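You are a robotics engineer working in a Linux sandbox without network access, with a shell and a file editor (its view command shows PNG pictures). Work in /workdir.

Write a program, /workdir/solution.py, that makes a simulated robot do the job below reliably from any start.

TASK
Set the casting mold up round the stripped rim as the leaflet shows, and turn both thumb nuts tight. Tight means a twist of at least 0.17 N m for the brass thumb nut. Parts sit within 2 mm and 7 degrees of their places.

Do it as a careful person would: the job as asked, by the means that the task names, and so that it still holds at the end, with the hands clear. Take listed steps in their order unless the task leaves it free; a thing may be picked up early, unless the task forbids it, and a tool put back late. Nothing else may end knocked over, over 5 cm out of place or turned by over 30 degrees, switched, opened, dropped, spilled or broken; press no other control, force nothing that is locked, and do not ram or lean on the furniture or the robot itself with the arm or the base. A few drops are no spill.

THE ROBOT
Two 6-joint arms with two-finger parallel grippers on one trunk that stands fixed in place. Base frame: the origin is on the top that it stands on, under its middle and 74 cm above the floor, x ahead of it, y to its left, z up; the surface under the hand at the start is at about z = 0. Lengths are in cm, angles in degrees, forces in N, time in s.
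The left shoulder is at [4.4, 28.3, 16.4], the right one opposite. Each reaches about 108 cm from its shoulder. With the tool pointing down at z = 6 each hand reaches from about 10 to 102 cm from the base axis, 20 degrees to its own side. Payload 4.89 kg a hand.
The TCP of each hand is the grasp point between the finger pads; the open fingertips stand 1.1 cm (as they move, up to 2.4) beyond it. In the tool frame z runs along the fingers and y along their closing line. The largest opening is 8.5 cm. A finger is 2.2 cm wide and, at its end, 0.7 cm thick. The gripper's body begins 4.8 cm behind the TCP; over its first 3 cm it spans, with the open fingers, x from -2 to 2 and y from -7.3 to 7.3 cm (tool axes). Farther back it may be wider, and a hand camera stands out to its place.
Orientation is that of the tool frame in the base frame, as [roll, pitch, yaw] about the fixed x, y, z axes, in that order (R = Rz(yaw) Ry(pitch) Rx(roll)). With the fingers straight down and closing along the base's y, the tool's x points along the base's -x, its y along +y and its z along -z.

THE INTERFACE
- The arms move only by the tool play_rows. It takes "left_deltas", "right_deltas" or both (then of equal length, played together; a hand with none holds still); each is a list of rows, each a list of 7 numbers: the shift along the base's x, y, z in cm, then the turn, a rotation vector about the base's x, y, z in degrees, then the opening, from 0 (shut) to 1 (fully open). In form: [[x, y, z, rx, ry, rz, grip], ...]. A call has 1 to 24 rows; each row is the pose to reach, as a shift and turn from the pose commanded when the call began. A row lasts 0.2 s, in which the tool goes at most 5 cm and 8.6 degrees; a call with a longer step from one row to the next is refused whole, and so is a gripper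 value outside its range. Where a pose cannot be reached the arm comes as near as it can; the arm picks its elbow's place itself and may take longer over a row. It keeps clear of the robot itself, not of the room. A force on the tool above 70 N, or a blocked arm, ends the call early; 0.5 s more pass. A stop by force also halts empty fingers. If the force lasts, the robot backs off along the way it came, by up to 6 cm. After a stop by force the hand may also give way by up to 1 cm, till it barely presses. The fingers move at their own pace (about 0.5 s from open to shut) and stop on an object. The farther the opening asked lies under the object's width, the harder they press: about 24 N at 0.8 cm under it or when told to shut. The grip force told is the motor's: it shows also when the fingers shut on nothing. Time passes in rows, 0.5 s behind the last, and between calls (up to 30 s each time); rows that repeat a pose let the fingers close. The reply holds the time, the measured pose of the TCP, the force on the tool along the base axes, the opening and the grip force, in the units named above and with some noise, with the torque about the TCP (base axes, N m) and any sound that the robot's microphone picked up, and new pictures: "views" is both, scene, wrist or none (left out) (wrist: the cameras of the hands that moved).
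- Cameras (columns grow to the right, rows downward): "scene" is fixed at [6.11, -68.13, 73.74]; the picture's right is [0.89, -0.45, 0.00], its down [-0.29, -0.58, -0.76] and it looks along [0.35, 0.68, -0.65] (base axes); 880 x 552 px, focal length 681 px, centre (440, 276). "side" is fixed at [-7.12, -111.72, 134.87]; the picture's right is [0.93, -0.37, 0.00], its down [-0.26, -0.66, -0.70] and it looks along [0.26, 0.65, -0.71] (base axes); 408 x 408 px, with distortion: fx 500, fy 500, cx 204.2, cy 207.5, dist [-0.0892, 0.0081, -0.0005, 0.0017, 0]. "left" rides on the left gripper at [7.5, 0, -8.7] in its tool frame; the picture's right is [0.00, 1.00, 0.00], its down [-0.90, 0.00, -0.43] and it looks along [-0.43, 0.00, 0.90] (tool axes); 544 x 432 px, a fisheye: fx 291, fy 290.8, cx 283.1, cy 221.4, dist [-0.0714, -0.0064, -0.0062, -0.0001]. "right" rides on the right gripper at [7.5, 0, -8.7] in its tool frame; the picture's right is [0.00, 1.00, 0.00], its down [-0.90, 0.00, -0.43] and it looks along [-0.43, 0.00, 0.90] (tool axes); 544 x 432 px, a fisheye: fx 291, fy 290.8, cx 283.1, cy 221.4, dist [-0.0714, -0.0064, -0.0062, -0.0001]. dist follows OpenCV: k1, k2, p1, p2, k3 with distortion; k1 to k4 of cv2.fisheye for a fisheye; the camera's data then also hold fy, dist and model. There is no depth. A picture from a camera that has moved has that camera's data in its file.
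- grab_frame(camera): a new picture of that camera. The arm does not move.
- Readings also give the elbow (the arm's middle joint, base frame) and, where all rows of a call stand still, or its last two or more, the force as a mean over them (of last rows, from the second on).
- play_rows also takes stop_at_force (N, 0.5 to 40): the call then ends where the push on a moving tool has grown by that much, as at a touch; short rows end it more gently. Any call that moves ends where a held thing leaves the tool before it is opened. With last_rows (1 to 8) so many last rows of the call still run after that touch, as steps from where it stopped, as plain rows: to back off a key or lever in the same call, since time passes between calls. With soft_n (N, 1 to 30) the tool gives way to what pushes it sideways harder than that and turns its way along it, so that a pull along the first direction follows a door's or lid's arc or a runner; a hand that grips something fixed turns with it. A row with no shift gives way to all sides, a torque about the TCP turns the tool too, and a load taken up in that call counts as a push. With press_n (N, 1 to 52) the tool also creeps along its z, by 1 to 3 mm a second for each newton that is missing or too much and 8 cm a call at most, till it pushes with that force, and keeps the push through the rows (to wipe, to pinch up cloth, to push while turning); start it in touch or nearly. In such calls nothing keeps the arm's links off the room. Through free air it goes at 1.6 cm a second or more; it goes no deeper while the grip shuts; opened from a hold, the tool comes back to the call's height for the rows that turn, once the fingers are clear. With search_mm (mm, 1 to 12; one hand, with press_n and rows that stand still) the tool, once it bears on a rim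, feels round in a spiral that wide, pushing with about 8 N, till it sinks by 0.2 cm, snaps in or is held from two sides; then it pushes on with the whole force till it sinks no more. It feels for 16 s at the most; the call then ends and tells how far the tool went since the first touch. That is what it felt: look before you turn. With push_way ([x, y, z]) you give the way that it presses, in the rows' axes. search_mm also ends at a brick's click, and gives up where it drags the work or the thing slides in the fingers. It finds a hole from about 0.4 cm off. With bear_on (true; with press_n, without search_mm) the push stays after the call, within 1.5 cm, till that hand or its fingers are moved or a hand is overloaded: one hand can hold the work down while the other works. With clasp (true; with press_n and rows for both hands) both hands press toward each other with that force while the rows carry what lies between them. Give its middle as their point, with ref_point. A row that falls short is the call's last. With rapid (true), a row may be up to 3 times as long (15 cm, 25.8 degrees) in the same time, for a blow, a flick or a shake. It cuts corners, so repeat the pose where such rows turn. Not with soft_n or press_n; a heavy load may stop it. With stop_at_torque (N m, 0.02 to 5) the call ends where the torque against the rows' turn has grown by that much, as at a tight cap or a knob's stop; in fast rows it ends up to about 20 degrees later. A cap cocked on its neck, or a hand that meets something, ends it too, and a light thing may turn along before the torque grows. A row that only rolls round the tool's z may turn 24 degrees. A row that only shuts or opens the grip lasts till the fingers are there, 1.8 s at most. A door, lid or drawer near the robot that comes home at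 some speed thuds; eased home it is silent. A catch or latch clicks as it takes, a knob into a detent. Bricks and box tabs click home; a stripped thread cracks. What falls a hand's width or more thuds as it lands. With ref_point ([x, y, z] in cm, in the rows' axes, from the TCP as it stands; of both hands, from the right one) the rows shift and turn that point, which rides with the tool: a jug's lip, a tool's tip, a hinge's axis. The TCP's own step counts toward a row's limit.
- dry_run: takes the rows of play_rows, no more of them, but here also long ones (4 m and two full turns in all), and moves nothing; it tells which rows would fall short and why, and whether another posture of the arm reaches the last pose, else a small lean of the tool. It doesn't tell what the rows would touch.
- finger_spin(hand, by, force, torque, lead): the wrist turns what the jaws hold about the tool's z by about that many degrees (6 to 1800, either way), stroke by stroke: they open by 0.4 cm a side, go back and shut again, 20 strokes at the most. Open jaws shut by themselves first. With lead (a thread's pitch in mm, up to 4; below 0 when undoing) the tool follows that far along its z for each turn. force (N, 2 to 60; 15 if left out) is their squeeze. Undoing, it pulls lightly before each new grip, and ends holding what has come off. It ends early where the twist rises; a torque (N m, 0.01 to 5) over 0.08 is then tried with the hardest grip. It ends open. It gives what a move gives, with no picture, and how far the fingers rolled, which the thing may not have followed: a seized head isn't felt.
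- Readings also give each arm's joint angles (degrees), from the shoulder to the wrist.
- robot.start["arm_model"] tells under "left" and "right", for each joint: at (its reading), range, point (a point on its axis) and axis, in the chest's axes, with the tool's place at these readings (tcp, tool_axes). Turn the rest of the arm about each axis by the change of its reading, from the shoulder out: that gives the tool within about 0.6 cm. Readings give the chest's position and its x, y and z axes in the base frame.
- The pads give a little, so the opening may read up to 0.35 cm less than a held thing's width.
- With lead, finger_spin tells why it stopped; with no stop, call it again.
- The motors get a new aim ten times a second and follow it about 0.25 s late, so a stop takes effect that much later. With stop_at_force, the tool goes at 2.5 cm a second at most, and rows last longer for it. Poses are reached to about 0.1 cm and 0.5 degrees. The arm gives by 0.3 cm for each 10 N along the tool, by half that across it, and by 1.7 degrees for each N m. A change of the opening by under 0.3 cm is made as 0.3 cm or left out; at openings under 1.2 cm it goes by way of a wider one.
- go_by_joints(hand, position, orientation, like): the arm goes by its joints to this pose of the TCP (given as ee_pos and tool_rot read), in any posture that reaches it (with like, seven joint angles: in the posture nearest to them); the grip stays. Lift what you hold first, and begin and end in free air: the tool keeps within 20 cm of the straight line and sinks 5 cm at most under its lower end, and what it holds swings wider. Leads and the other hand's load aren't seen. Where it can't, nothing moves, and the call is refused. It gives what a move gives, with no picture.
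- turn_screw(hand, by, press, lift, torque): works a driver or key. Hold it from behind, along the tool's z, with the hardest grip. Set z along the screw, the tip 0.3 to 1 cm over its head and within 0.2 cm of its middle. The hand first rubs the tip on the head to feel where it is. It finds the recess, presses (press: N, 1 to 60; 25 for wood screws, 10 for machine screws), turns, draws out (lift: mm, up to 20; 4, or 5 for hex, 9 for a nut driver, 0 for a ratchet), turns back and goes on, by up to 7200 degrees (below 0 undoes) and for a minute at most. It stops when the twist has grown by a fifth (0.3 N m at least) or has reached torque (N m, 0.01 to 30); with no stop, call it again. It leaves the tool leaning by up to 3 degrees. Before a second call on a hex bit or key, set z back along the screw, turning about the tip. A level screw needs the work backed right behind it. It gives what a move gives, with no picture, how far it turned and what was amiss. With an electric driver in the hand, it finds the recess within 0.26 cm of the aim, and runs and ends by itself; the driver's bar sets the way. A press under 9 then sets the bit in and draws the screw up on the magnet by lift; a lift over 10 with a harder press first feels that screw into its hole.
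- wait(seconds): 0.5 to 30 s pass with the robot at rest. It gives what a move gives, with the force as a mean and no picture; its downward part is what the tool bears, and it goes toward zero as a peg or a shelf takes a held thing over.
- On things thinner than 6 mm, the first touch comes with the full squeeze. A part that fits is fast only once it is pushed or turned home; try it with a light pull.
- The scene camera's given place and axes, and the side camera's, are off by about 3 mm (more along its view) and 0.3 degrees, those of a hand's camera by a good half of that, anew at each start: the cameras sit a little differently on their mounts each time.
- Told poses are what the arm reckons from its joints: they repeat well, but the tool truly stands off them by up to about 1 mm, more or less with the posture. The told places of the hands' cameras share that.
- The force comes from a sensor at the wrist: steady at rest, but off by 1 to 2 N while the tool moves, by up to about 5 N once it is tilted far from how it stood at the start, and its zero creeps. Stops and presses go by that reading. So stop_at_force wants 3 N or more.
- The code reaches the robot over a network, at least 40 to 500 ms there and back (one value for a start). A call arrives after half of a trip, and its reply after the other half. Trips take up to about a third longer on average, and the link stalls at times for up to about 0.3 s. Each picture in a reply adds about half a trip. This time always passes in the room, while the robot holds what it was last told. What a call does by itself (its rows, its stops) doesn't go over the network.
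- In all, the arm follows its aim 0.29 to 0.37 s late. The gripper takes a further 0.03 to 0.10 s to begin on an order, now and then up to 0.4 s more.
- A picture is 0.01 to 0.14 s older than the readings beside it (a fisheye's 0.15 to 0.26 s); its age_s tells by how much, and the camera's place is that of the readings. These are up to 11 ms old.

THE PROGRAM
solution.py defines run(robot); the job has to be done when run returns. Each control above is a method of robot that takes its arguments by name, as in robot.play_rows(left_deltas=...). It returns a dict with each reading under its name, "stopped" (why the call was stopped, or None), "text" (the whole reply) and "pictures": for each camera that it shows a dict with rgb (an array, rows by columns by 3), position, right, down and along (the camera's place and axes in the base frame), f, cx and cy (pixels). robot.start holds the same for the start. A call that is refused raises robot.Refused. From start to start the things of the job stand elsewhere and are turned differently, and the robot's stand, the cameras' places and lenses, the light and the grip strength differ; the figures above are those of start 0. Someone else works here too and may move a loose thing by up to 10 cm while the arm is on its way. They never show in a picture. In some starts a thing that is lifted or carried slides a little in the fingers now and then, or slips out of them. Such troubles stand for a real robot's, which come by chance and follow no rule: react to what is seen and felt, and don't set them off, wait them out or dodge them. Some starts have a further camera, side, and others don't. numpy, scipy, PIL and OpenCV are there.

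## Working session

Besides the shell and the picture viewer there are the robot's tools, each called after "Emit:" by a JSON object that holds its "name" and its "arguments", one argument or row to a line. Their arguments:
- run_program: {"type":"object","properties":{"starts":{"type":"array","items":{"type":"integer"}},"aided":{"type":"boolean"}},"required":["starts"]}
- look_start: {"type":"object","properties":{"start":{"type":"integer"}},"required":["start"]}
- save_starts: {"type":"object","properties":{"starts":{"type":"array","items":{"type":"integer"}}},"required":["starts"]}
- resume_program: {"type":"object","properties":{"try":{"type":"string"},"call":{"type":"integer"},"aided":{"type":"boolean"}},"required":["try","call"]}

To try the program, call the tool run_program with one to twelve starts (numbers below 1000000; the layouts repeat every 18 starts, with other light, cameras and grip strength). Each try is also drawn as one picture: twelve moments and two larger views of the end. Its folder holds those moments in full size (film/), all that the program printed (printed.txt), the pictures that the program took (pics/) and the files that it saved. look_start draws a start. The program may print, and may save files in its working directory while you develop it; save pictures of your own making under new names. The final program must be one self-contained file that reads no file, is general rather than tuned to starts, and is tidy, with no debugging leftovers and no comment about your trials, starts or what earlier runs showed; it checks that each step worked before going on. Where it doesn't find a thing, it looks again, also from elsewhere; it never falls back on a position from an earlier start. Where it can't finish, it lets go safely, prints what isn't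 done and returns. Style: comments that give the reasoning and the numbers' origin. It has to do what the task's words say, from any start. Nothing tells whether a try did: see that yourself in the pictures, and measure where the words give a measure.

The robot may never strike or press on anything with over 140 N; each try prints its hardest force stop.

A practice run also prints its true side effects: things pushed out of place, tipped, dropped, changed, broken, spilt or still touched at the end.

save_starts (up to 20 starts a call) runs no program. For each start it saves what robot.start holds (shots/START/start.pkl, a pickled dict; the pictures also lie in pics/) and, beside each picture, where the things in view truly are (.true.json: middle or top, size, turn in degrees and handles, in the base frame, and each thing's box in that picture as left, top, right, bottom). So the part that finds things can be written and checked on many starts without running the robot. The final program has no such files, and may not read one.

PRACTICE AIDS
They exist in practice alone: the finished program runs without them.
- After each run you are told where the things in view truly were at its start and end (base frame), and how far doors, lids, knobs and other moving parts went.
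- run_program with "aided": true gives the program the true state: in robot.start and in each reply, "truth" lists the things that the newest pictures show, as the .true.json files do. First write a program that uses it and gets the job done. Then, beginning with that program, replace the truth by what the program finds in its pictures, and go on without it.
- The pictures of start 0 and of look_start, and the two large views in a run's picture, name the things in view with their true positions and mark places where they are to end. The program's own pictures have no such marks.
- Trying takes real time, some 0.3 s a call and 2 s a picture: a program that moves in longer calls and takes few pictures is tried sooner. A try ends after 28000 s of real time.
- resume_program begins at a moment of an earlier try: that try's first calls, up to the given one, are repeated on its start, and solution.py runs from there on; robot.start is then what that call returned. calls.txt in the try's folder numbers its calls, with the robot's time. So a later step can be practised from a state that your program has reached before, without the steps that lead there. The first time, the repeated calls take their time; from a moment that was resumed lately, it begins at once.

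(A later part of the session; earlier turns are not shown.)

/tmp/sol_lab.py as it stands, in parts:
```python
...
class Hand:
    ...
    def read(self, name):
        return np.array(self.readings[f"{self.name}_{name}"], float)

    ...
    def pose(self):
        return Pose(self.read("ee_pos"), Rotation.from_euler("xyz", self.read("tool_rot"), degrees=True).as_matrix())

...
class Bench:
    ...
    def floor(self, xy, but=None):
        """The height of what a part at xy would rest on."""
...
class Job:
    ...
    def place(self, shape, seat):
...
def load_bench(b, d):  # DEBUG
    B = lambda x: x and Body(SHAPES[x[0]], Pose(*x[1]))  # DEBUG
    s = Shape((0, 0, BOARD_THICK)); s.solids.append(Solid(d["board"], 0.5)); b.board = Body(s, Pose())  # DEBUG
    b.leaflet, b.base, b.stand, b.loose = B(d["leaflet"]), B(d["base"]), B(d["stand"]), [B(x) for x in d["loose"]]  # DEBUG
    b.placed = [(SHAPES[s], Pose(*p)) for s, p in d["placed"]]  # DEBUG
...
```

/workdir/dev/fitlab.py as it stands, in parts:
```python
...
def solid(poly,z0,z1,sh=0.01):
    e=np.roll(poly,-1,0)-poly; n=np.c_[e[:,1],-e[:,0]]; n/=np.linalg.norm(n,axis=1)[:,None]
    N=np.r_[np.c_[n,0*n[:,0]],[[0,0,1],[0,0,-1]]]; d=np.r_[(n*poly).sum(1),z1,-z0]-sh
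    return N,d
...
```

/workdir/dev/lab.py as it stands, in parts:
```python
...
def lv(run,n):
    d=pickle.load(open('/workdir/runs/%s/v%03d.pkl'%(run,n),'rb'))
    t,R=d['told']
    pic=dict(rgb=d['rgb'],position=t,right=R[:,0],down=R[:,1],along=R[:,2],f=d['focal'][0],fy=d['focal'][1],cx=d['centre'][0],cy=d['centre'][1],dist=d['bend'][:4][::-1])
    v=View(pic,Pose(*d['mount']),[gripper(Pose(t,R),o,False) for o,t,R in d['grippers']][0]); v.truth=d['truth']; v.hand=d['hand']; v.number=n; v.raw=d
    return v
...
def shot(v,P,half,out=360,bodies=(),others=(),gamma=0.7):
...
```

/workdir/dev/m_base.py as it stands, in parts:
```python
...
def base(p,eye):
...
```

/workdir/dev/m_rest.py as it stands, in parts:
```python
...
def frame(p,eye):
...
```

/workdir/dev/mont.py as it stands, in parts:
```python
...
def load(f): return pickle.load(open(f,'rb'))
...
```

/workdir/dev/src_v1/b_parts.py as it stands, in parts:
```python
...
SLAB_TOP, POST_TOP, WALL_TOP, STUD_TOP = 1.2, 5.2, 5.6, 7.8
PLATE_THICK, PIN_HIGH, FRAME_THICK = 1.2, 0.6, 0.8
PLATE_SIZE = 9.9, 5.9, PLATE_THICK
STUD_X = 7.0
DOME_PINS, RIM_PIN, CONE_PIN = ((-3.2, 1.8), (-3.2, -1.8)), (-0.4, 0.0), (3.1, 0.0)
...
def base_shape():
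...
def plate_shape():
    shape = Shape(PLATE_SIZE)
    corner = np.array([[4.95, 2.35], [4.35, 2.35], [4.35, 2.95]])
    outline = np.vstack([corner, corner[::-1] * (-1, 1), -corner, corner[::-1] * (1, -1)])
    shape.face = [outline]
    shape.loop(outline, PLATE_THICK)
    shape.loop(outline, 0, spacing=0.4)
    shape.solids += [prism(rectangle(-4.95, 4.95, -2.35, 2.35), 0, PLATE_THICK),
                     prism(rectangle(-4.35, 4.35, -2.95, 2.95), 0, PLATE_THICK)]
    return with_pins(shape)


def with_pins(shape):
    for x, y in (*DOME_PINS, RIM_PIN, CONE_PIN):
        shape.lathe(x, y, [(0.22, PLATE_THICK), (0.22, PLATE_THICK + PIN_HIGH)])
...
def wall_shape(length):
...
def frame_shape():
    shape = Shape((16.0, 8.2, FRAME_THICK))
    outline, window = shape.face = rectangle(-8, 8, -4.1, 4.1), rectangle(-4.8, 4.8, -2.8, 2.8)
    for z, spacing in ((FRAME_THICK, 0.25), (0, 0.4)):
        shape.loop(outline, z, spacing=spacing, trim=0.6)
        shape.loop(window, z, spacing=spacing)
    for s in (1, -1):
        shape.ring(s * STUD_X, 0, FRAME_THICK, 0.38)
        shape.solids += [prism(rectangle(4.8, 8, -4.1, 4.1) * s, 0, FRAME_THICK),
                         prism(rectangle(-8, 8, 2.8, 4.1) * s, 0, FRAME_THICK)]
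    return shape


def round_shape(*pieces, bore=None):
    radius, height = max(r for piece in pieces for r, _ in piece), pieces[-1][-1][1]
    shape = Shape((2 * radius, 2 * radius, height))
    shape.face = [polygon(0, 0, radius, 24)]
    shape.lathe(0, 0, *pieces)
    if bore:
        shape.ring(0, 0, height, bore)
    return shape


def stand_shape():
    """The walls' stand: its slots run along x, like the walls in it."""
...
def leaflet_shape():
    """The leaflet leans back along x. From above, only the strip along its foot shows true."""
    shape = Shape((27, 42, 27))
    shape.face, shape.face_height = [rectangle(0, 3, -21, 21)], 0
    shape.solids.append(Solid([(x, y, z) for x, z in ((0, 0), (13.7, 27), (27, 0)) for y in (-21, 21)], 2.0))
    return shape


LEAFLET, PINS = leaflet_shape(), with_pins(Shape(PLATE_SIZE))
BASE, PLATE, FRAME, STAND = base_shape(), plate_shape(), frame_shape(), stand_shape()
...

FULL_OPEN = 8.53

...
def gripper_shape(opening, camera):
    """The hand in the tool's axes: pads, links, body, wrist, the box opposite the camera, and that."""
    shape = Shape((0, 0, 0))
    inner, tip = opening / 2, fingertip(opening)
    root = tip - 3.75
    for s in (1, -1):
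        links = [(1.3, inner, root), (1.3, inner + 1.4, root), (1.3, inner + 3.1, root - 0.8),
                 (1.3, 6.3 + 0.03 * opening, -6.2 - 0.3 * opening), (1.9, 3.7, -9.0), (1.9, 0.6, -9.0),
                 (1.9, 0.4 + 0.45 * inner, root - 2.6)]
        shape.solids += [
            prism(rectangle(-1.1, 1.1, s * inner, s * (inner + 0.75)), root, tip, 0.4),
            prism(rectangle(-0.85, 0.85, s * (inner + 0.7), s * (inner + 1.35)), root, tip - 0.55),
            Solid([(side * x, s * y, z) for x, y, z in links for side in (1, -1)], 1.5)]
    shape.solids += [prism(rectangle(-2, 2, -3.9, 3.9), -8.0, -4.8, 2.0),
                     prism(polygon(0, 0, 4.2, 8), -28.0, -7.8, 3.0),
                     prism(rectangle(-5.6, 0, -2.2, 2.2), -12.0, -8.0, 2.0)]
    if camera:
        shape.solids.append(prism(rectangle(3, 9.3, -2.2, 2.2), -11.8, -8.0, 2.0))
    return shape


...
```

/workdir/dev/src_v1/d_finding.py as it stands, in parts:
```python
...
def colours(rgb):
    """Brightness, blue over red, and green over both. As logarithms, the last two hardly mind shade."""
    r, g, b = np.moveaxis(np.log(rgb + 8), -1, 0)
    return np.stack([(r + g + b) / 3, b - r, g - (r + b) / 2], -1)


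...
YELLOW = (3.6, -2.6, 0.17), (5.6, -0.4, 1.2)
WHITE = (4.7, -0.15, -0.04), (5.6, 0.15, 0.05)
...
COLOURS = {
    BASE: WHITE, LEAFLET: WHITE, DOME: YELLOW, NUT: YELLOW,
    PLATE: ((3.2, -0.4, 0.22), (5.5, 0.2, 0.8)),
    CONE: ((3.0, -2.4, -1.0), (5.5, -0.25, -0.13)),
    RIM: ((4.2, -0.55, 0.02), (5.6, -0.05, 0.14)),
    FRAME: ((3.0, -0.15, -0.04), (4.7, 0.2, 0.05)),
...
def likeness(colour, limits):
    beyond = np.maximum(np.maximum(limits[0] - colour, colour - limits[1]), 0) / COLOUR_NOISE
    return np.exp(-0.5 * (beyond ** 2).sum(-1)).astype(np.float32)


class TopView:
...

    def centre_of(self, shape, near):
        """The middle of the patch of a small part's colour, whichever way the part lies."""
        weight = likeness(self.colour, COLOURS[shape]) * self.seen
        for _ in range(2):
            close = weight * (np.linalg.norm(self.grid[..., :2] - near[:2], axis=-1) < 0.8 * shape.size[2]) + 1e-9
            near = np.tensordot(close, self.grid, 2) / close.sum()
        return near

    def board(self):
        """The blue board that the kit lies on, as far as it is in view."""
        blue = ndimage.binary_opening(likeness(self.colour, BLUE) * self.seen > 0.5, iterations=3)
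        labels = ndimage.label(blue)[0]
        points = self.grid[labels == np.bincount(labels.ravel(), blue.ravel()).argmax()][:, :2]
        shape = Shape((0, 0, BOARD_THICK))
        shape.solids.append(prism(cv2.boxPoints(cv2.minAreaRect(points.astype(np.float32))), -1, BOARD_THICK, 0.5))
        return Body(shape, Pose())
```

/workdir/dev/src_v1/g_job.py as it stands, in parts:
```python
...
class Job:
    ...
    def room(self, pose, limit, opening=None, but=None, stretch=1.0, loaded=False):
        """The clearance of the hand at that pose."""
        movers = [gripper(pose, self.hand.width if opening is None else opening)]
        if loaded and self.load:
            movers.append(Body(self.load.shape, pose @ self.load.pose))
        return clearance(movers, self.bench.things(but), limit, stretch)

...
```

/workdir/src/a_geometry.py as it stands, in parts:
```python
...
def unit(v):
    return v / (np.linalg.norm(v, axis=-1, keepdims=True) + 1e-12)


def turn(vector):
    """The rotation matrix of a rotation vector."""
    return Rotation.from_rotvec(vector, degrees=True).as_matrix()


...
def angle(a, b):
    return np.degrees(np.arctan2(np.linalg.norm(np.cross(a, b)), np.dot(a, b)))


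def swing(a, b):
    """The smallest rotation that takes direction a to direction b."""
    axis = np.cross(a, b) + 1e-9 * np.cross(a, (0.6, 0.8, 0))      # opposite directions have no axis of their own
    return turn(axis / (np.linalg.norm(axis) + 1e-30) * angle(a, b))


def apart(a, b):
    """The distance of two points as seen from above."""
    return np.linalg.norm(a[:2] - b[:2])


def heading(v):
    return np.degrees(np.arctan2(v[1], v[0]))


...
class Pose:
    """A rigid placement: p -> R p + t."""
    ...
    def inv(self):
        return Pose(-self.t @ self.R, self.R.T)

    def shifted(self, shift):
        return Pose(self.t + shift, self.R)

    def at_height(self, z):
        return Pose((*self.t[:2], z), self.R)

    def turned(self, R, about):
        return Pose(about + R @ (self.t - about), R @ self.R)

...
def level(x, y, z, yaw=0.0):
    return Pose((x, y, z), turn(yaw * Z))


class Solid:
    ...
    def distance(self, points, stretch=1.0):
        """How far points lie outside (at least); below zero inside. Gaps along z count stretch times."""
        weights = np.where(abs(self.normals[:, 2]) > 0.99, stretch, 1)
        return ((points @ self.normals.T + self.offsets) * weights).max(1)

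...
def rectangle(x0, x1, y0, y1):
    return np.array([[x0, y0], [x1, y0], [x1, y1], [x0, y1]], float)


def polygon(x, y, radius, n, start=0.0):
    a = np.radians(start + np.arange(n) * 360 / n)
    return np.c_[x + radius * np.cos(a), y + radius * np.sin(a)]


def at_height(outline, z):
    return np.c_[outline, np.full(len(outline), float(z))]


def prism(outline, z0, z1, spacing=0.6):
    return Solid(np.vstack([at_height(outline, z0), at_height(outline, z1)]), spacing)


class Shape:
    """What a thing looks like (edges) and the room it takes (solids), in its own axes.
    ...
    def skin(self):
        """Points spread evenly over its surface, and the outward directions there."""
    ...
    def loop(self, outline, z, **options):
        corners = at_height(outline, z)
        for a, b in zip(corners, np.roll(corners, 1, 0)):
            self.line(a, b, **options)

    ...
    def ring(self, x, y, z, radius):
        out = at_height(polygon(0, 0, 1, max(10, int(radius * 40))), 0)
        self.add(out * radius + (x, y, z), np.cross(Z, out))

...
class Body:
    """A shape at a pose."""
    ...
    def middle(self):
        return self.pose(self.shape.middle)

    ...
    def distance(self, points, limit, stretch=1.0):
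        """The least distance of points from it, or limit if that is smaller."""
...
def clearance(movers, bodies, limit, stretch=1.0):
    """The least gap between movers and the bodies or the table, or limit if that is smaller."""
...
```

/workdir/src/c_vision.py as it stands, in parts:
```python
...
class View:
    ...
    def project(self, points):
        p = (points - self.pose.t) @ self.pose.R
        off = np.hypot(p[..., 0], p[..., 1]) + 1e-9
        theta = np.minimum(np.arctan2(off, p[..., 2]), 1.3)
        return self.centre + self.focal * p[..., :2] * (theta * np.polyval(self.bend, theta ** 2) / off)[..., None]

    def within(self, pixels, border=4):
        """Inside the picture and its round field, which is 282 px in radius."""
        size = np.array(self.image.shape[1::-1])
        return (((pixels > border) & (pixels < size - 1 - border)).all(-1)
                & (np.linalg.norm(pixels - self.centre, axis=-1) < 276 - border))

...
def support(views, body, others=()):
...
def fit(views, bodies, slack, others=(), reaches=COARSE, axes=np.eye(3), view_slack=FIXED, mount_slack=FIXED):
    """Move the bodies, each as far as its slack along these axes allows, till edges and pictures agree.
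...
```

View /tmp/m.png

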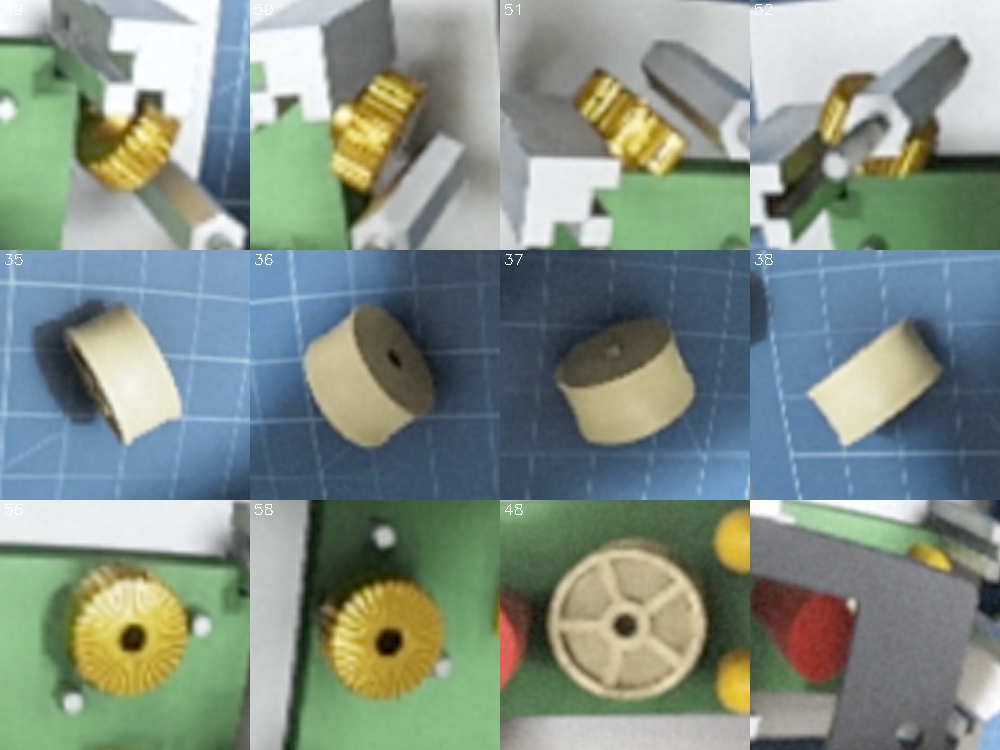

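```bash
cd /workdir; python3 - <<'E'
p='src/b_parts.py'; s=open(p).read()
s=s.replace('''PLATE_THICK, PIN_HIGH, FRAME_THICK = 1.2, 0.6, 0.8
PLATE_SIZE = 9.9, 5.9, PLATE_THICK
''','''PLATE_THICK, PIN_HIGH, FRAME_THICK = 1.2, 0.6, 0.8
''')
s=s.replace("shape = Shape(PLATE_SIZE)\n    corner","shape = Shape((9.9, 5.9, PLATE_THICK))\n    corner")
s=s.replace('''    return with_pins(shape)


def with_pins(shape):
''','')
s=s.replace('''def round_shape(*pieces, bore=None):''','''def round_shape(*pieces, rings=()):''')
s=s.replace('''    if bore:
        shape.ring(0, 0, height, bore)
''','''    for ring, z in rings:
        shape.ring(0, 0, z, ring)
''')
s=s.replace('''        shape.ring(s * STUD_X, 0, FRAME_THICK, 0.38)
''','''        for z in (0, FRAME_THICK):
            shape.ring(s * STUD_X, 0, z, 0.38)
''')
s=s.replace('''    for z, spacing in ((FRAME_THICK, 0.25), (0, 0.4)):
        shape.loop(outline, z, spacing=spacing, trim=0.6)
        shape.loop(window, z, spacing=spacing)
''','''    for z in (0, FRAME_THICK):
        shape.loop(outline, z, spacing=0.3, trim=0.6)
        shape.loop(window, z, spacing=0.3)
''')
old=s[s.index('LEAFLET, PINS ='):s.index('FULL_OPEN = 8.53')]
new='''BASE, STAND, LEAFLET = base_shape(), stand_shape(), leaflet_shape()
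PLATE, FRAME, SHORT_WALL, LONG_WALL = plate_shape(), frame_shape(), wall_shape(5.7), wall_shape(9.7)
DOME = round_shape([(0.7, 0), (0.7, 1.1), (0.66, 1.27), (0.54, 1.42), (0.35, 1.54), (0.12, 1.6)])
CONE = round_shape([(0.72, 0), (0.72, 1.0)], [(0.72, 1.0), (1.2, 2.4), (1.2, 3.2)])
# The rim's lip and hub show on its spoked side only.
RIM = round_shape([(1.8, 0), (1.8, 1.8)], rings=[(0.3, 0), (0.3, 1.8), (0.6, 1.8), (1.5, 1.8)])
NUT = round_shape([(0.7, 0), (0.7, 0.4)], [(1.22, 0.4), (1.22, 1.4)], rings=[(0.31, 0), (0.31, 1.4)])
ROUND, WALLS, ON_PINS = (CONE, RIM, NUT, DOME), (LONG_WALL, SHORT_WALL), (DOME, RIM, CONE)

'''
s=s.replace(old,new)
s=s.replace('''        shape.solids.append(prism(rectangle(3, 9.3, -2.2, 2.2), -11.8, -8.0, 2.0))''','''        shape.solids.append(prism(rectangle(3, 9.9, -2.8, 2.8), -12.0, -7.5, 2.0))''')
s=s.replace('''    """The hand in the tool's axes: pads, links, body, wrist, the box opposite the camera, and that."""''','''    """The hand in the tool's axes: pads, links, body, flange, a box, and the camera with 0.7 to spare."""''')
s=s.rstrip('\n')+'''


def wrist_shape():
    """From the last joint, a link goes 10 along x to the one before, and the next 12.7 along y to the forearm."""
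    shape = Shape((0, 0, 0))
    shape.solids += [prism(rectangle(*block), -5, 5, 2.5) for block in ((-5, 15, -5, 5), (5, 15, 5, 18))]
    return shape


WRIST, WRIST_AT = wrist_shape(), -24.2 * Z


class Handle(typing.NamedTuple):
    """A box within a part whose two faces across one axis can be gripped. On a round side they are lines."""
    centre: tuple
    half: tuple
    axis: int


def handles(centre, half, axes):
    return tuple(Handle(centre, half, "xyz".index(axis)) for axis in axes)


class Kind(typing.NamedTuple):
    """How a part is handled. It goes into the mold with the fingers straight down."""
    name: str
    width: float        # between the pads
    tip: float          # the fingertips' height over the part's underside
    yaws: tuple         # how the hand may be turned against the part
    entry: float        # how high over its seat the part meets posts, pin or stud
    ups: tuple          # what points up as it rests: upright first, then each a quarter turn further from that
    handles: tuple      # to move it or turn it over by
    rest: float = 0.0   # how high over its seat it is let go


ANY = tuple(range(0, 360, 15))
KINDS = {
    PLATE: Kind("plate", 5.9, 0.25, (0, 180), POST_TOP - SLAB_TOP, (Z, X, -Z),
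                handles((0, 0, 0.6), (4.3, 2.95, 0.6), "y")),
    # Across its whole width, so that a touch on the studs doesn't tip it.
    FRAME: Kind("frame", 8.2, 0.15, (0, 180), STUD_TOP - WALL_TOP, (Z, Y),
                handles((0, 0, 0.4), (7.5, 4.1, 0.4), "y") + handles((6.4, 0, 0.4), (1.6, 2.8, 0.4), "xz")
                + handles((0, 3.45, 0.4), (4.8, 0.65, 0.4), "yz")),
    CONE: Kind("cone", 2.4, 1.6, ANY, PIN_HIGH, (Z, turn(80 * Y) @ Z, -Z),
               handles((0, 0, 2.8), (0, 1.2, 0.4), "y") + handles((0, 0, 1.6), (0.5, 0.5, 1.6), "z")),
    RIM: Kind("rim", 3.5, 0.4, ANY, PIN_HIGH, (Z, X, -Z),
              handles((0, 0, 0.9), (0, 1.75, 0.9), "y") + handles((0, 0, 0.9), (1.2, 1.2, 0.9), "z")),
    DOME: Kind("dome", 1.4, 0.3, ANY, PIN_HIGH, (Z, X),
               handles((0, 0, 0.6), (0, 0.7, 0.6), "y") + handles((0, 0, 0.8), (0.2, 0.2, 0.8), "z")),
    # A nut's collar slips over the stud, and its thread begins 0.6 above the frame.
    NUT: Kind("nut", 2.4, 0.4, ANY, STUD_TOP - WALL_TOP - FRAME_THICK, (Z, X, -Z),
              handles((0, 0, 0.9), (0, 1.2, 0.5), "y") + handles((0, 0, 0.7), (0.5, 0.5, 0.7), "z"), rest=0.6),
    # No finger fits between a short wall and the cone or stud, so it is held by its ends.
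    # The fingers then meet the posts, and it slides the last 0.7 down its slots by itself.
    SHORT_WALL: Kind("short wall", 5.7, 3.3, (90, 270), POST_TOP - SLAB_TOP, (Z, Y),
                     handles((0, 0, 2.2), (2.85, 0.25, 2.2), "xyz"), rest=0.7),
    # A long wall is too long to be held by its ends, so from flat it goes by way of standing on one.
    LONG_WALL: Kind("long wall", 0.5, 3.15, (0, 180), POST_TOP - SLAB_TOP, (Z, X, Y),
                    handles((0, 0, 2.2), (4.85, 0.25, 2.2), "yz")),
}

# The leaflet's order, with each part's seat in the base's axes.
PLATE_TOP = SLAB_TOP + PLATE_THICK
STEPS = [(PLATE, level(0, 0, SLAB_TOP)),
         *((DOME, level(*pin, PLATE_TOP)) for pin in DOME_PINS),
         (RIM, level(*RIM_PIN, PLATE_TOP)),
         (CONE, level(*CONE_PIN, PLATE_TOP)),
         *((SHORT_WALL, level(x, 0, SLAB_TOP, 90)) for x in (-5.3, 5.3)),
         *((LONG_WALL, level(0, y, SLAB_TOP)) for y in (3.3, -3.3)),
         (FRAME, level(0, 0, WALL_TOP)),
         *((NUT, level(x, 0, WALL_TOP + FRAME_THICK)) for x in (-STUD_X, STUD_X))]


def flipped(part, turns):
    """The part after each of these turns (rotation vectors in its own axes) about its middle."""
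    return [Body(part.shape, part.pose @ Pose().turned(turn(vector), part.shape.middle)) for vector in turns]


def twins(part):
    """The poses in which the part fills the same room. Of a round one, the first has its y level."""
    if part.shape in ROUND:
        return flipped(part, [(heading(part.pose.R[2]) + yaw) * Z for yaw in ANY])
    return flipped(part, 180 * np.array([0 * Z, Z] if part.shape is PLATE else [0 * Z, Z, X, Y]))


def nearest_rest(part):
    """Which of its ways to rest the part is nearest to, its twin that rests so, and how far off it is."""
    off, rank, twin = min(((angle(twin.pose.R @ up, Z), rank, twin) for twin in twins(part)
                           for rank, up in enumerate(KINDS[part.shape].ups)), key=lambda found: round(found[0], 3))
    return rank, twin, off


def resting(shape, R, at, floor):
    """A part turned by R, with its middle over a point and its lowest point on the floor."""
    return Body(shape, Pose((*(at - R @ shape.middle)[:2], floor - (shape.cloud @ R[2]).min()), R))


'''
open(p,'w').write(s)

p='src/d_finding.py'; s=open(p).read()
s=s.replace('''    BASE: WHITE, LEAFLET: WHITE, DOME: YELLOW, NUT: YELLOW,
''','''    BASE: WHITE, LEAFLET: WHITE, DOME: YELLOW, NUT: YELLOW,
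    **dict.fromkeys(WALLS, ((4.2, -0.15, -0.04), (5.6, 0.16, 0.05))),
''')
old=s[s.index('    def centre_of('):s.index('    def board(')]
s=s.replace(old,'')
s=s.rstrip('\n')+'''


class Silhouettes:
    """Finds a part however it lies: it must cover its colour in all pictures at once.

    Each pixel votes for (1) or against (-1). It abstains where a known thing
    hides the point in question, or could have that colour itself.
    """

    def __init__(self, views, shape, things):
        self.shape, self.layers = shape, []
        for view in views:
            height, width = view.image.shape[:2]
            pixels = np.mgrid[:height:2, :width:2][::-1].reshape(2, -1).T + 0.5
            full = lambda values: np.kron(values.reshape(height // 2, -1), np.ones((2, 2), values.dtype))
            rays, alike = view.rays(pixels), likeness(colours(view.image), COLOURS[shape])
            # Stretches of the colour that are wider than the part can look are table or mat.
            across = int(min(1.3 * np.median(shape.size) * view.focal[0] / (view.pose.t[2] - 4), 200)) | 1
            explained = cv2.morphologyEx(alike, cv2.MORPH_OPEN, np.ones((across, across), np.uint8)) > 0.3
            ranges = np.where(view.within(pixels), np.abs(view.pose.t[2] / rays[:, 2]), 0)
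            for thing in (view.own_hand, *things):
                entry = thing.entry(view.pose.t, rays)
                shown = full(entry < ranges)
                ranges = np.minimum(ranges, entry)
                if shown.any() and (thing.shape is LEAFLET or alike[shown].mean() > 0.25):
                    explained |= shown
            explained = ndimage.maximum_filter(explained, 7)
            self.layers.append((view, 2 * alike - 1, explained, ndimage.minimum_filter(full(ranges), 3)))

    def votes(self, points, doubt=True):
        """Each view's votes on points, and the lines of sight from these to it."""
        for view, votes, explained, ranges in self.layers:
            pixels = np.clip(np.rint(view.project(points)), 0, np.array(votes.shape[::-1]) - 1).astype(int)
            at, sight = (pixels[..., 1], pixels[..., 0]), view.pose.t - points
            vote = np.minimum(votes[at], ~explained[at]) if doubt else votes[at]
            yield vote * (np.linalg.norm(sight, axis=-1) < ranges[at] + 0.4), sight

    def tally(self, middles, turns, doubt=True):
        """For poses given by middle and rotation, the votes within the outline, each by its size in the picture."""
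        points, facing = self.shape.skin
        points = middles[:, None] + (points - self.shape.middle) @ turns.swapaxes(1, 2)
        facing, total, cast = facing @ turns.swapaxes(1, 2), 0, 1e-9
        for vote, sight in self.votes(points, doubt):
            vote = vote * np.maximum((facing * sight).sum(-1), 0) / (sight ** 2).sum(-1) ** 1.5
            total, cast = total + vote.sum(1), cast + np.abs(vote).sum(1)
        return total, total / cast

    def agreement(self, part):
        """From -1 to 1: whether what is seen of the part has its colour."""
        return self.tally(part.middle[None], part.pose.R[None], doubt=False)[1][0]

    def blobs(self, area):
        """Clusters of points in the area that the pictures vote for, the weightiest first."""
        step = 0.4 if self.shape in ROUND else 0.5
        grid = np.moveaxis(np.mgrid[area[0]:area[1]:step, area[2]:area[3]:step, 0.4:9:step], 0, -1)
        votes = np.array([vote for vote, _ in self.votes(grid)], np.float32)
        weight = votes.sum(0) / ((votes != 0).sum(0) + 1)
        labels, count = ndimage.label(weight > 0.4, np.ones((3, 3, 3)))
        order = np.argsort(-ndimage.sum(weight - 0.3, labels, np.arange(count) + 1))
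        return [grid[labels == label + 1] for label in order[:4]]

    def poses(self, blob):
        """Throw the part onto a blob in many ways, and let the best of them climb. Returns those that end apart."""
        shape, rng = self.shape, np.random.default_rng(0)
        rests = Rotation.from_matrix([swing(up, Z) for up in KINDS[shape].ups])
        spins = Rotation.from_euler("z", rng.uniform(0, 7, (1200, 1))) * rests[rng.integers(len(rests), size=1200)]
        turns = np.vstack([spins.as_matrix(), Rotation.random(1200, random_state=0).as_matrix()])
        spots = rng.choice(shape.skin[0], len(turns)) - shape.middle
        middles = rng.choice(blob, len(turns)) - np.einsum("nij,nj->ni", turns, spots)
        best = np.argsort(-self.tally(middles, turns)[0])[:16]
        middles, turns = middles[best], turns[best]
        # A step turns the part's far ends about as far as it shifts them.
        levers = np.sqrt(shape.size @ shape.size - shape.size ** 2) / 2
        for size in np.geomspace(0.3 * levers.max(), 0.06, 24):
            steps = rng.normal(0, size, (24, len(best), 6)) * (rng.random((24, len(best), 6)) < 0.5)
            steps[0] = 0
            middles = middles + steps[..., :3]
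            turns = turns @ Rotation.from_rotvec(steps[..., 3:].reshape(-1, 3) / levers).as_matrix().reshape(24, -1, 3, 3)
            totals = self.tally(middles.reshape(-1, 3), turns.reshape(-1, 3, 3))[0].reshape(24, -1)
            fittest = totals.argmax(0), np.arange(len(best))
            middles, turns, totals = middles[fittest], turns[fittest], totals[fittest]
        found = []
        for k in np.argsort(-totals):
            part = Body(shape, Pose(middles[k] - turns[k] @ shape.middle, turns[k]))
            if totals[k] > 0.7 * totals.max() and all(unlike(part, other) > 0.3 for other in found):
                found.append(part)
        return found[:5]


def unlike(a, b):
    """How far one part sticks out of another."""
    points = b.pose.inv()(a.points())
    return np.min([solid.distance(points) for solid in b.shape.solids], 0).max()


'''
open(p,'w').write(s)
E
mv src/f_bench.py dev/f_old.py; mv src/g_job.py dev/g_old.py
cat > src/f_bench.py <<'E'
class Bench:
    def __init__(self):
        self.board = self.leaflet = self.base = self.stand = None
        self.loose = []
        self.placed = []
    def built(self):
        return [Body(shape, self.base.pose @ pose) for shape, pose in self.placed]
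    def things(self, but=None):
        things = [self.board, self.leaflet, self.base, self.stand, *self.loose, *self.built()]
        return [thing for thing in things if thing and thing is not but]
E
cat > dev/l32.py <<'E'
from lab import *
import time
CASES=[('016_start2',40,SHORT_WALL,(34.3,9.7,2.8)),('016_start2',47,LONG_WALL,(40.2,7.3,1.6)),('016_start2',54,SHORT_WALL,(28.3,-11.8,.9)),('016_start2',70,FRAME,(39.4,-11.6,5.4)),
('016_start4',20,DOME,(40.2,-2,3.7)),('016_start4',27,DOME,(31.2,4,1.3)),('016_start4',34,RIM,(23.9,-11,2.3)),('016_start4',41,CONE,(26.8,-7.7,2.2)),('016_start4',48,NUT,(37,1.9,3.1)),('016_start4',55,NUT,(36.6,-2.8,3.7)),
('016_start4',62,SHORT_WALL,(45.5,7.2,2.8)),('016_start4',69,LONG_WALL,(38.3,9.8,2.8)),('016_start4',76,SHORT_WALL,(33.2,-5.6,2.2))]
if __name__=='__main__':
  ims=[]; extra={}
  for run,n,shape,P in CASES:
    b=Bench(); load_bench(b,pickle.load(open('../runs/%s/drop_%d.pkl'%(run,n),'rb')))
    b.loose+=extra.setdefault(run,[])
    vs=[lv(run,n+k) for k in (1,2,3)]
    t0=time.time(); s=Silhouettes(vs,shape,b.things()); t1=time.time()
    blobs=s.blobs((P[0]-12,P[0]+12,P[1]-12,P[1]+12)); t2=time.time()
    res=[]
    for blob in blobs[:2]:
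        for part in s.poses(blob):
            m0=part.middle; fit(vs,[part],[np.array([.6,.6,.6,8,8,8])],b.things())
            res.append((support(vs,part,b.things()).share,s.agreement(part),part,m0))
    res.sort(key=lambda r:-r[0])
    print(run,n,KINDS[shape].name,P,'blobs',[len(x) for x in blobs],'t %.1f %.1f %.1f'%(t1-t0,t2-t1,time.time()-t2))
    for r in res[:3]: print('    %.2f %.2f'%r[:2],r[2].middle.round(2),r[3].round(1),'tilt %.0f'%r[2].pose.tilt)
    extra[run].append(res[0][2]); ims.append(shot(vs[0],P,25+6*shape.size.max(),260,[res[0][2]],b.things()))
  grid(ims,5)
E
cd dev; python3 l32.py
```

```text
016_start2 40 short wall (34.3, 9.7, 2.8) blobs [225, 32, 6, 6] t 0.3 0.0 2.7
    0.94 0.95 [34.31  9.74  2.81] [34.3  9.7  3. ] tilt 0
    0.94 0.95 [34.31  9.74  2.81] [34.2  9.8  3.2] tilt 0
    0.94 0.95 [34.31  9.74  2.81] [34.4  9.8  3.1] tilt 0
016_start2 47 long wall (40.2, 7.3, 1.6) blobs [1047, 671, 15, 6] t 0.3 0.0 3.2
    0.80 1.00 [40.12  7.34  1.69] [40.2  7.6  1.3] tilt 90
    0.79 1.00 [40.12  7.34  1.69] [40.1  7.9  1.8] tilt 90
    0.79 1.00 [40.12  7.34  1.69] [40.1  7.3  1.9] tilt 90
016_start2 54 short wall (28.3, -11.8, 0.9) blobs [727, 720, 865, 9] t 0.3 0.0 2.2
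    0.72 0.98 [ 28.3  -11.8    0.87] [ 28.1 -11.7   1.2] tilt 89
    0.72 0.99 [ 28.3  -11.8    0.87] [ 28.3 -11.8   1. ] tilt 90
    0.72 0.99 [ 28.3  -11.8    0.87] [ 28.3 -11.8   1.1] tilt 90
016_start2 70 frame (39.4, -11.6, 5.4) blobs [2066, 8, 2, 2] t 0.2 0.0 3.1
    0.72 0.79 [ 39.42 -11.53   5.36] [ 39.7 -11.6   5. ] tilt 34
    0.47 0.63 [ 44.15 -11.88   2.59] [ 44.3 -11.5   2.1] tilt 117
    0.45 0.76 [ 39.22 -11.63   5.71] [ 39.3 -11.4   5.8] tilt 37
016_start4 20 dome (40.2, -2, 3.7) blobs [89, 1] t 0.3 0.0 0.9
    0.73 0.97 [40.26 -2.11  3.71] [40.2 -2.1  3.7] tilt 93
    0.71 0.99 [40.26 -2.11  3.71] [40.1 -2.1  4. ] tilt 93
    0.69 1.00 [40.27 -2.35  3.72] [40.2 -2.3  3.9] tilt 59
016_start4 27 dome (31.2, 4, 1.3) blobs [58, 17, 2, 2] t 0.3 0.0 1.1
    0.83 0.86 [31.22  3.98  1.4 ] [31.3  3.9  1.3] tilt 96
    0.83 0.97 [31.24  3.98  1.43] [31.2  4.   1.4] tilt 105
    0.76 0.84 [31.19  4.01  1.46] [31.2  3.9  1.2] tilt 96
016_start4 34 rim (23.9, -11, 2.3) blobs [298, 241, 29, 23] t 0.2 0.0 1.9
    0.90 1.00 [35.43 -6.77  0.37] [34.8 -7.1  1.1] tilt 53
    0.90 1.00 [35.24 -7.29  0.77] [34.9 -7.1  1.2] tilt 48
    0.81 0.71 [ 23.87 -11.1    2.37] [ 23.9 -11.2   2.6] tilt 90
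016_start4 41 cone (26.8, -7.7, 2.2) blobs [294] t 0.2 0.0 0.9
    0.78 0.97 [26.81 -7.79  2.26] [26.8 -7.8  2.5] tilt 0
    0.77 0.98 [26.81 -7.79  2.27] [26.8 -7.7  2.9] tilt 0
    0.50 0.72 [26.71 -7.74  4.64] [26.8 -7.8  4. ] tilt 174
016_start4 48 nut (37, 1.9, 3.1) blobs [167, 1] t 0.3 0.0 1.2
    0.53 0.70 [36.99  1.94  3.93] [37.   1.9  3.6] tilt 165
    0.52 0.85 [36.77  1.86  3.63] [36.9  1.8  3.7] tilt 153
    0.51 0.86 [37.04  1.8   3.1 ] [37.   1.9  3.4] tilt 166
016_start4 55 nut (36.6, -2.8, 3.7) blobs [212, 24, 3] t 0.2 0.0 1.7
    0.56 0.96 [36.71 -2.96  4.01] [36.6 -2.8  4.4] tilt 46
    0.52 0.90 [36.4  -2.96  4.61] [36.2 -3.   4.9] tilt 139
    0.50 0.95 [36.57 -2.96  4.06] [36.5 -2.9  4.2] tilt 31
016_start4 62 short wall (45.5, 7.2, 2.8) blobs [262, 129, 1] t 0.3 0.0 2.4
    0.89 0.94 [45.46  7.18  2.83] [45.3  7.1  3. ] tilt 1
    0.89 0.95 [45.46  7.18  2.83] [45.4  7.2  3.1] tilt 1
    0.78 0.92 [55.22 14.81  7.13] [55.6 15.1  6.3] tilt 86
016_start4 69 long wall (38.3, 9.8, 2.8) blobs [989, 35, 22, 2] t 0.3 0.0 3.0
    0.92 0.97 [38.32  9.74  2.9 ] [38.6  9.8  1.1] tilt 179
    0.92 0.96 [38.32  9.74  2.91] [38.5  9.5  2. ] tilt 1
    0.92 0.97 [38.32  9.74  2.9 ] [38.4 10.   1.5] tilt 179
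016_start4 76 short wall (33.2, -5.6, 2.2) blobs [305, 3, 1, 1] t 0.3 0.0 2.4
    0.74 0.97 [33.28 -5.66  2.26] [33.3 -5.5  1.6] tilt 87
    0.74 0.94 [33.28 -5.66  2.26] [33.4 -5.7  1.8] tilt 93
    0.74 0.97 [33.28 -5.66  2.26] [33.1 -5.7  1.8] tilt 87
```

```bash
cd /workdir; sed -i 's/RIM: ((4.2, -0.55, 0.02), (5.6, -0.05, 0.14))/RIM: ((4.0, -0.6, 0.02), (5.6, -0.05, 0.16))/' src/d_finding.py
cat > src/f_bench.py <<'E'
# ---------------------------------------------------------------------------
# What is known of the table, and how it is learned from pictures
# ---------------------------------------------------------------------------

TABLE = 7, 57, -48, 44      # the part of the table that is searched: x from, to, y from, to
FOUND, SURE = 0.5, 0.72     # shares of a thing's edges that must show to take it as found, and to look no further

# The slack of a thing that stands flat, of one that is only roughly known so, and of one that may lean.
NEAR = np.array([0.2, 0.2, 0.05, 0.12, 0.12, 1.0])
FLAT = np.array([0.8, 0.8, 0.05, 0.1, 0.1, 10])
FREE = np.array([0.6, 0.6, 0.6, 8, 8, 8])


def levelled(pose):
    return Pose(pose.t, turn(heading(pose.R[:, 0]) * Z))


def around(point, reach):
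    return point[0] - reach, point[0] + reach, point[1] - reach, point[1] + reach


class Bench:
    def __init__(self):
        self.board = self.leaflet = self.base = self.stand = None
        self.sides = []         # the room beside the board, where other people's things lie
        self.loose = []         # parts that wait for their turn
        self.placed = {}        # for each step that is done, its part's pose in the base's axes

    def built(self):
        return [Body(STEPS[step][0], self.base.pose @ pose) for step, pose in sorted(self.placed.items())]

    def things(self, but=None):
        things = [self.board, self.leaflet, self.base, self.stand, *self.loose, *self.built()]
        return [thing for thing in things if thing and thing is not but]

    def floors(self, point):
        """The heights of what lies under a point, or within 0.4 cm of that."""
        rays = unit(at_height(np.vstack([(0, 0), polygon(0, 0, 0.4, 6)]), -100))
        ranges = np.min([thing.entry(point + 100 * Z, rays) for thing in self.things()], 0)
        return {round(max(point[2] + 100.015 - distance, 0), 1) for distance in ranges}

    def seat(self, step):
        """A part in its place. The pins go with the plate, which has a little play in the base."""
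        shape, pose = STEPS[step]
        if shape in ON_PINS:
            pose = self.placed.get(0, STEPS[0][1]) @ pose.shifted(-SLAB_TOP * Z)
        return Body(shape, self.base.pose @ pose)

    def rests(self, part, R):
        return [resting(part.shape, R, part.middle, floor) for floor in self.floors(part.middle)]

    def settled(self, guess, views, silhouettes, flat=False):
        """Fit a guess freely, and again as resting flat. Gives (merit, share, part) of those that could be true."""
        others = [thing for thing in self.things() if thing is not self.leaflet]
        parts = [(guess, FLAT)]
        if not flat:
            fit(views, [guess], [FREE], others)
            rank, twin, off = nearest_rest(guess)
            R = swing(twin.pose.R @ KINDS[guess.shape].ups[rank], Z) @ guess.pose.R
            parts = [(guess, FREE)] + [(part, FLAT) for part in self.rests(guess, R) if off < 25]
        for part, slack in parts:
            if slack is FLAT:
                fit(views, [part], [FLAT], others)
            share, colour = support(views, part, others).share, silhouettes.agreement(part)
            gap = clearance([part], others, 0.5)
            merit = share + 0.3 * colour + 0.08 * (slack is FLAT) + 0.03 * (part.pose.tilt < 5)
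            log_guess(part, merit, share, colour, gap, slack is FLAT)  # DEBUG
            if share > FOUND - 0.1 and colour > 0.3 and -0.3 < gap < 0.4:
                yield merit, share, part

    def find(self, shape, views, area, hints=()):
        """Measure a part that is none of the known things: where it is expected, else anywhere in the area."""
        silhouettes = Silhouettes(views, shape, self.things())
        found = [fitted for hint in hints for fitted in self.settled(hint, views, silhouettes)]
        sure = lambda: any(share > SURE for _, share, _ in found)
        for blob in () if sure() else silhouettes.blobs(area):
            guesses = silhouettes.poses(blob)
            found += [fitted for guess in guesses for fitted in self.settled(guess, views, silhouettes)]
            if guesses and shape in ROUND:
                # A small part's outline tells little of how it is turned.
                start = Body(shape, guesses[0].pose)
                for up in KINDS[shape].ups:
                    for yaw in range(0, 360, 30 if up[0] else 360):
                        for guess in self.rests(start, turn(yaw * Z) @ swing(up, Z)):
                            found += self.settled(guess, views, silhouettes, flat=True)
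            if sure():
                break
        if not found:
            return None
        part = max(found, key=lambda fitted: fitted[0])[2]
        # Only the pins tell the plate's ends and sides apart, and only lip and hub the rim's.
        turns = {PLATE: (0 * Z, Z, X, Y), RIM: (0 * Z, X)}.get(shape, (0 * Z,))
        return max(flipped(part, 180 * np.array(turns)), key=lambda part: support(views, part, self.things()).margin)
E
cat >> src/z_debug.py <<'E'
GUESSES = []  # DEBUG
def log_guess(part, *a): GUESSES.append((*a, part))  # DEBUG
E
cat > dev/l33.py <<'E'
from lab import *
from l32 import CASES
import time
ims=[]; extra={}
def lb(b,d):
    load_bench(b,d); b.placed={k:p for k,(s,p) in enumerate(b.placed)}
for run,n,shape,P in CASES:
    b=Bench(); lb(b,pickle.load(open('../runs/%s/drop_%d.pkl'%(run,n),'rb')))
    b.loose+=extra.setdefault(run,[])
    vs=[lv(run,n+k) for k in (1,2,3)]
    t0=time.time(); GUESSES.clear()
    part=b.find(shape,vs,around(P,12))
    print(run,n,KINDS[shape].name,P,'->',part and part.middle.round(2),part and 'tilt %.0f'%part.pose.tilt,'t %.1f'%(time.time()-t0),len(GUESSES))
    if shape in ROUND:
        last=None; k=0
        for g in sorted(GUESSES,key=lambda g:-g[0]):
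            if last is None or angle(g[5].pose.R[:,2],last.pose.R[:,2])>15:
                print('     merit %.2f share %.2f col %.2f gap %.2f flat %d'%g[:5],g[5].middle.round(2),'tilt %.0f'%g[5].pose.tilt,'head %.0f'%heading(g[5].pose.R[:,2])); last=g[5]; k+=1
                if k>2: break
    if part: extra[run].append(part); ims.append(shot(vs[0],P,15+6*shape.size.max(),260,[part],b.things()))
grid(ims,5)
E
cd dev; python3 l33.py
```

```text
016_start2 40 short wall (34.3, 9.7, 2.8) -> [34.31  9.74  2.81] tilt 0 t 1.7 10
016_start2 47 long wall (40.2, 7.3, 1.6) -> [40.12  7.34  1.69] tilt 90 t 2.1 10
016_start2 54 short wall (28.3, -11.8, 0.9) -> [ 28.31 -11.79   0.87] tilt 90 t 1.6 10
016_start2 70 frame (39.4, -11.6, 5.4) -> [ 39.42 -11.53   5.36] tilt 34 t 7.5 19
016_start4 20 dome (40.2, -2, 3.7) -> [40.27 -2.1   3.7 ] tilt 90 t 1.5 20
     merit 1.09 share 0.71 col 0.98 gap -0.02 flat 1 [40.27 -2.1   3.7 ] tilt 90 head 86
     merit 0.99 share 0.69 col 1.00 gap -0.30 flat 0 [40.27 -2.35  3.72] tilt 59 head -100
     merit 0.87 share 0.58 col 0.99 gap -0.05 flat 0 [40.23 -2.14  3.77] tilt 117 head 77
016_start4 27 dome (31.2, 4, 1.3) -> [31.24  3.98  1.43] tilt 105 t 1.5 22
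     merit 1.12 share 0.83 col 0.97 gap 0.07 flat 0 [31.24  3.98  1.43] tilt 105 head -168
     merit 1.04 share 0.70 col 0.85 gap 0.03 flat 1 [31.2   3.96  1.33] tilt 90 head -172
     merit 0.82 share 0.59 col 0.76 gap 0.34 flat 0 [31.07  4.18  2.  ] tilt 44 head 159
016_start4 34 rim (23.9, -11, 2.3) -> [ 23.87 -11.1    2.38] tilt 90 t 2.9 23
     merit 1.17 share 0.82 col 0.92 gap -0.01 flat 1 [ 23.87 -11.1    2.38] tilt 90 head -60
     merit 0.99 share 0.64 col 0.91 gap -0.03 flat 1 [ 23.87 -11.11   2.37] tilt 90 head 121
     merit 0.75 share 0.47 col 0.66 gap 0.01 flat 1 [ 23.86 -11.09   2.41] tilt 90 head -5
016_start4 41 cone (26.8, -7.7, 2.2) -> [26.81 -7.79  2.25] tilt 0 t 2.2 24
     merit 1.18 share 0.78 col 0.97 gap 0.05 flat 1 [26.81 -7.79  2.25] tilt 0 head -66
     merit 0.72 share 0.50 col 0.72 gap 0.50 flat 0 [26.71 -7.74  4.64] tilt 174 head -25
     merit 0.66 share 0.42 col 0.52 gap -0.00 flat 1 [26.92 -8.04  1.64] tilt 80 head -55
016_start4 48 nut (37, 1.9, 3.1) -> [37.04  1.82  3.01] tilt 90 t 2.4 21
     merit 1.04 share 0.71 col 0.84 gap -0.04 flat 1 [37.04  1.82  3.01] tilt 90 head 57
     merit 0.84 share 0.55 col 0.71 gap -0.14 flat 1 [36.75  1.76  2.99] tilt 90 head 146
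     merit 0.83 share 0.50 col 0.84 gap -0.14 flat 1 [36.92  1.9   2.94] tilt 90 head -92
016_start4 55 nut (36.6, -2.8, 3.7) -> [36.63 -2.91  3.73] tilt 0 t 1.7 19
     merit 1.20 share 0.83 col 0.84 gap 0.01 flat 1 [36.63 -2.91  3.73] tilt 0 head 152
     merit 0.91 share 0.56 col 0.91 gap -0.04 flat 1 [36.5  -2.92  4.2 ] tilt 90 head 37
     merit 0.89 share 0.54 col 0.89 gap -0.10 flat 1 [36.6  -2.87  4.14] tilt 90 head -56
016_start4 62 short wall (45.5, 7.2, 2.8) -> [45.45  7.19  2.83] tilt 0 t 1.8 9
016_start4 69 long wall (38.3, 9.8, 2.8) -> [38.34  9.74  2.84] tilt 0 t 2.6 10
016_start4 76 short wall (33.2, -5.6, 2.2) -> [33.28 -5.66  2.25] tilt 87 t 1.7 5
```

```bash
cd /workdir; cat > dev/l34.py <<'E'
from lab import *
ims=[]
for run,ns,P,head,tilt in (('016_start4',(28,29,30,31),(31.2,3.98,1.3),-163,94),('016_start4',(21,22,23,24),(40.25,-2.08,3.7),81,94)):
    vs=[lv(run,n) for n in ns]
    R=turn(head*Z)@turn(tilt*Y); part=Body(DOME,Pose(np.array(P)-R@DOME.middle,R))
    fit(vs,[part],[FLAT]); print(part.middle.round(2),heading(part.pose.R[:,2]),support(vs,part).share)
    ims+=[shot(v,P,20,300,[part]) for v in vs]
for run,ns,P in (('016_start2',(48,49),(40.1,-0.8,3.8)),('015_start3',(21,22),(40.15,-5.8,3.8))):
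    vs=[lv(run,n) for n in ns]; part=Body(DOME,Pose(np.array(P)-DOME.middle)); fit(vs,[part],[FLAT]); print(part.middle.round(2),support(vs,part).share)
    ims+=[shot(v,P,20,300,[part]) for v in vs]
grid(ims,4)
E
cd dev; python3 l34.py
```

```text
[31.23  3.97  1.33] -166.12921868738906 0.7868020304568528
[40.25 -2.12  3.71] 84.98308721627545 0.68
[39.92 -0.74  3.82] 0.7653061224489796
[40.19 -5.9   3.82] 0.8571428571428571
```

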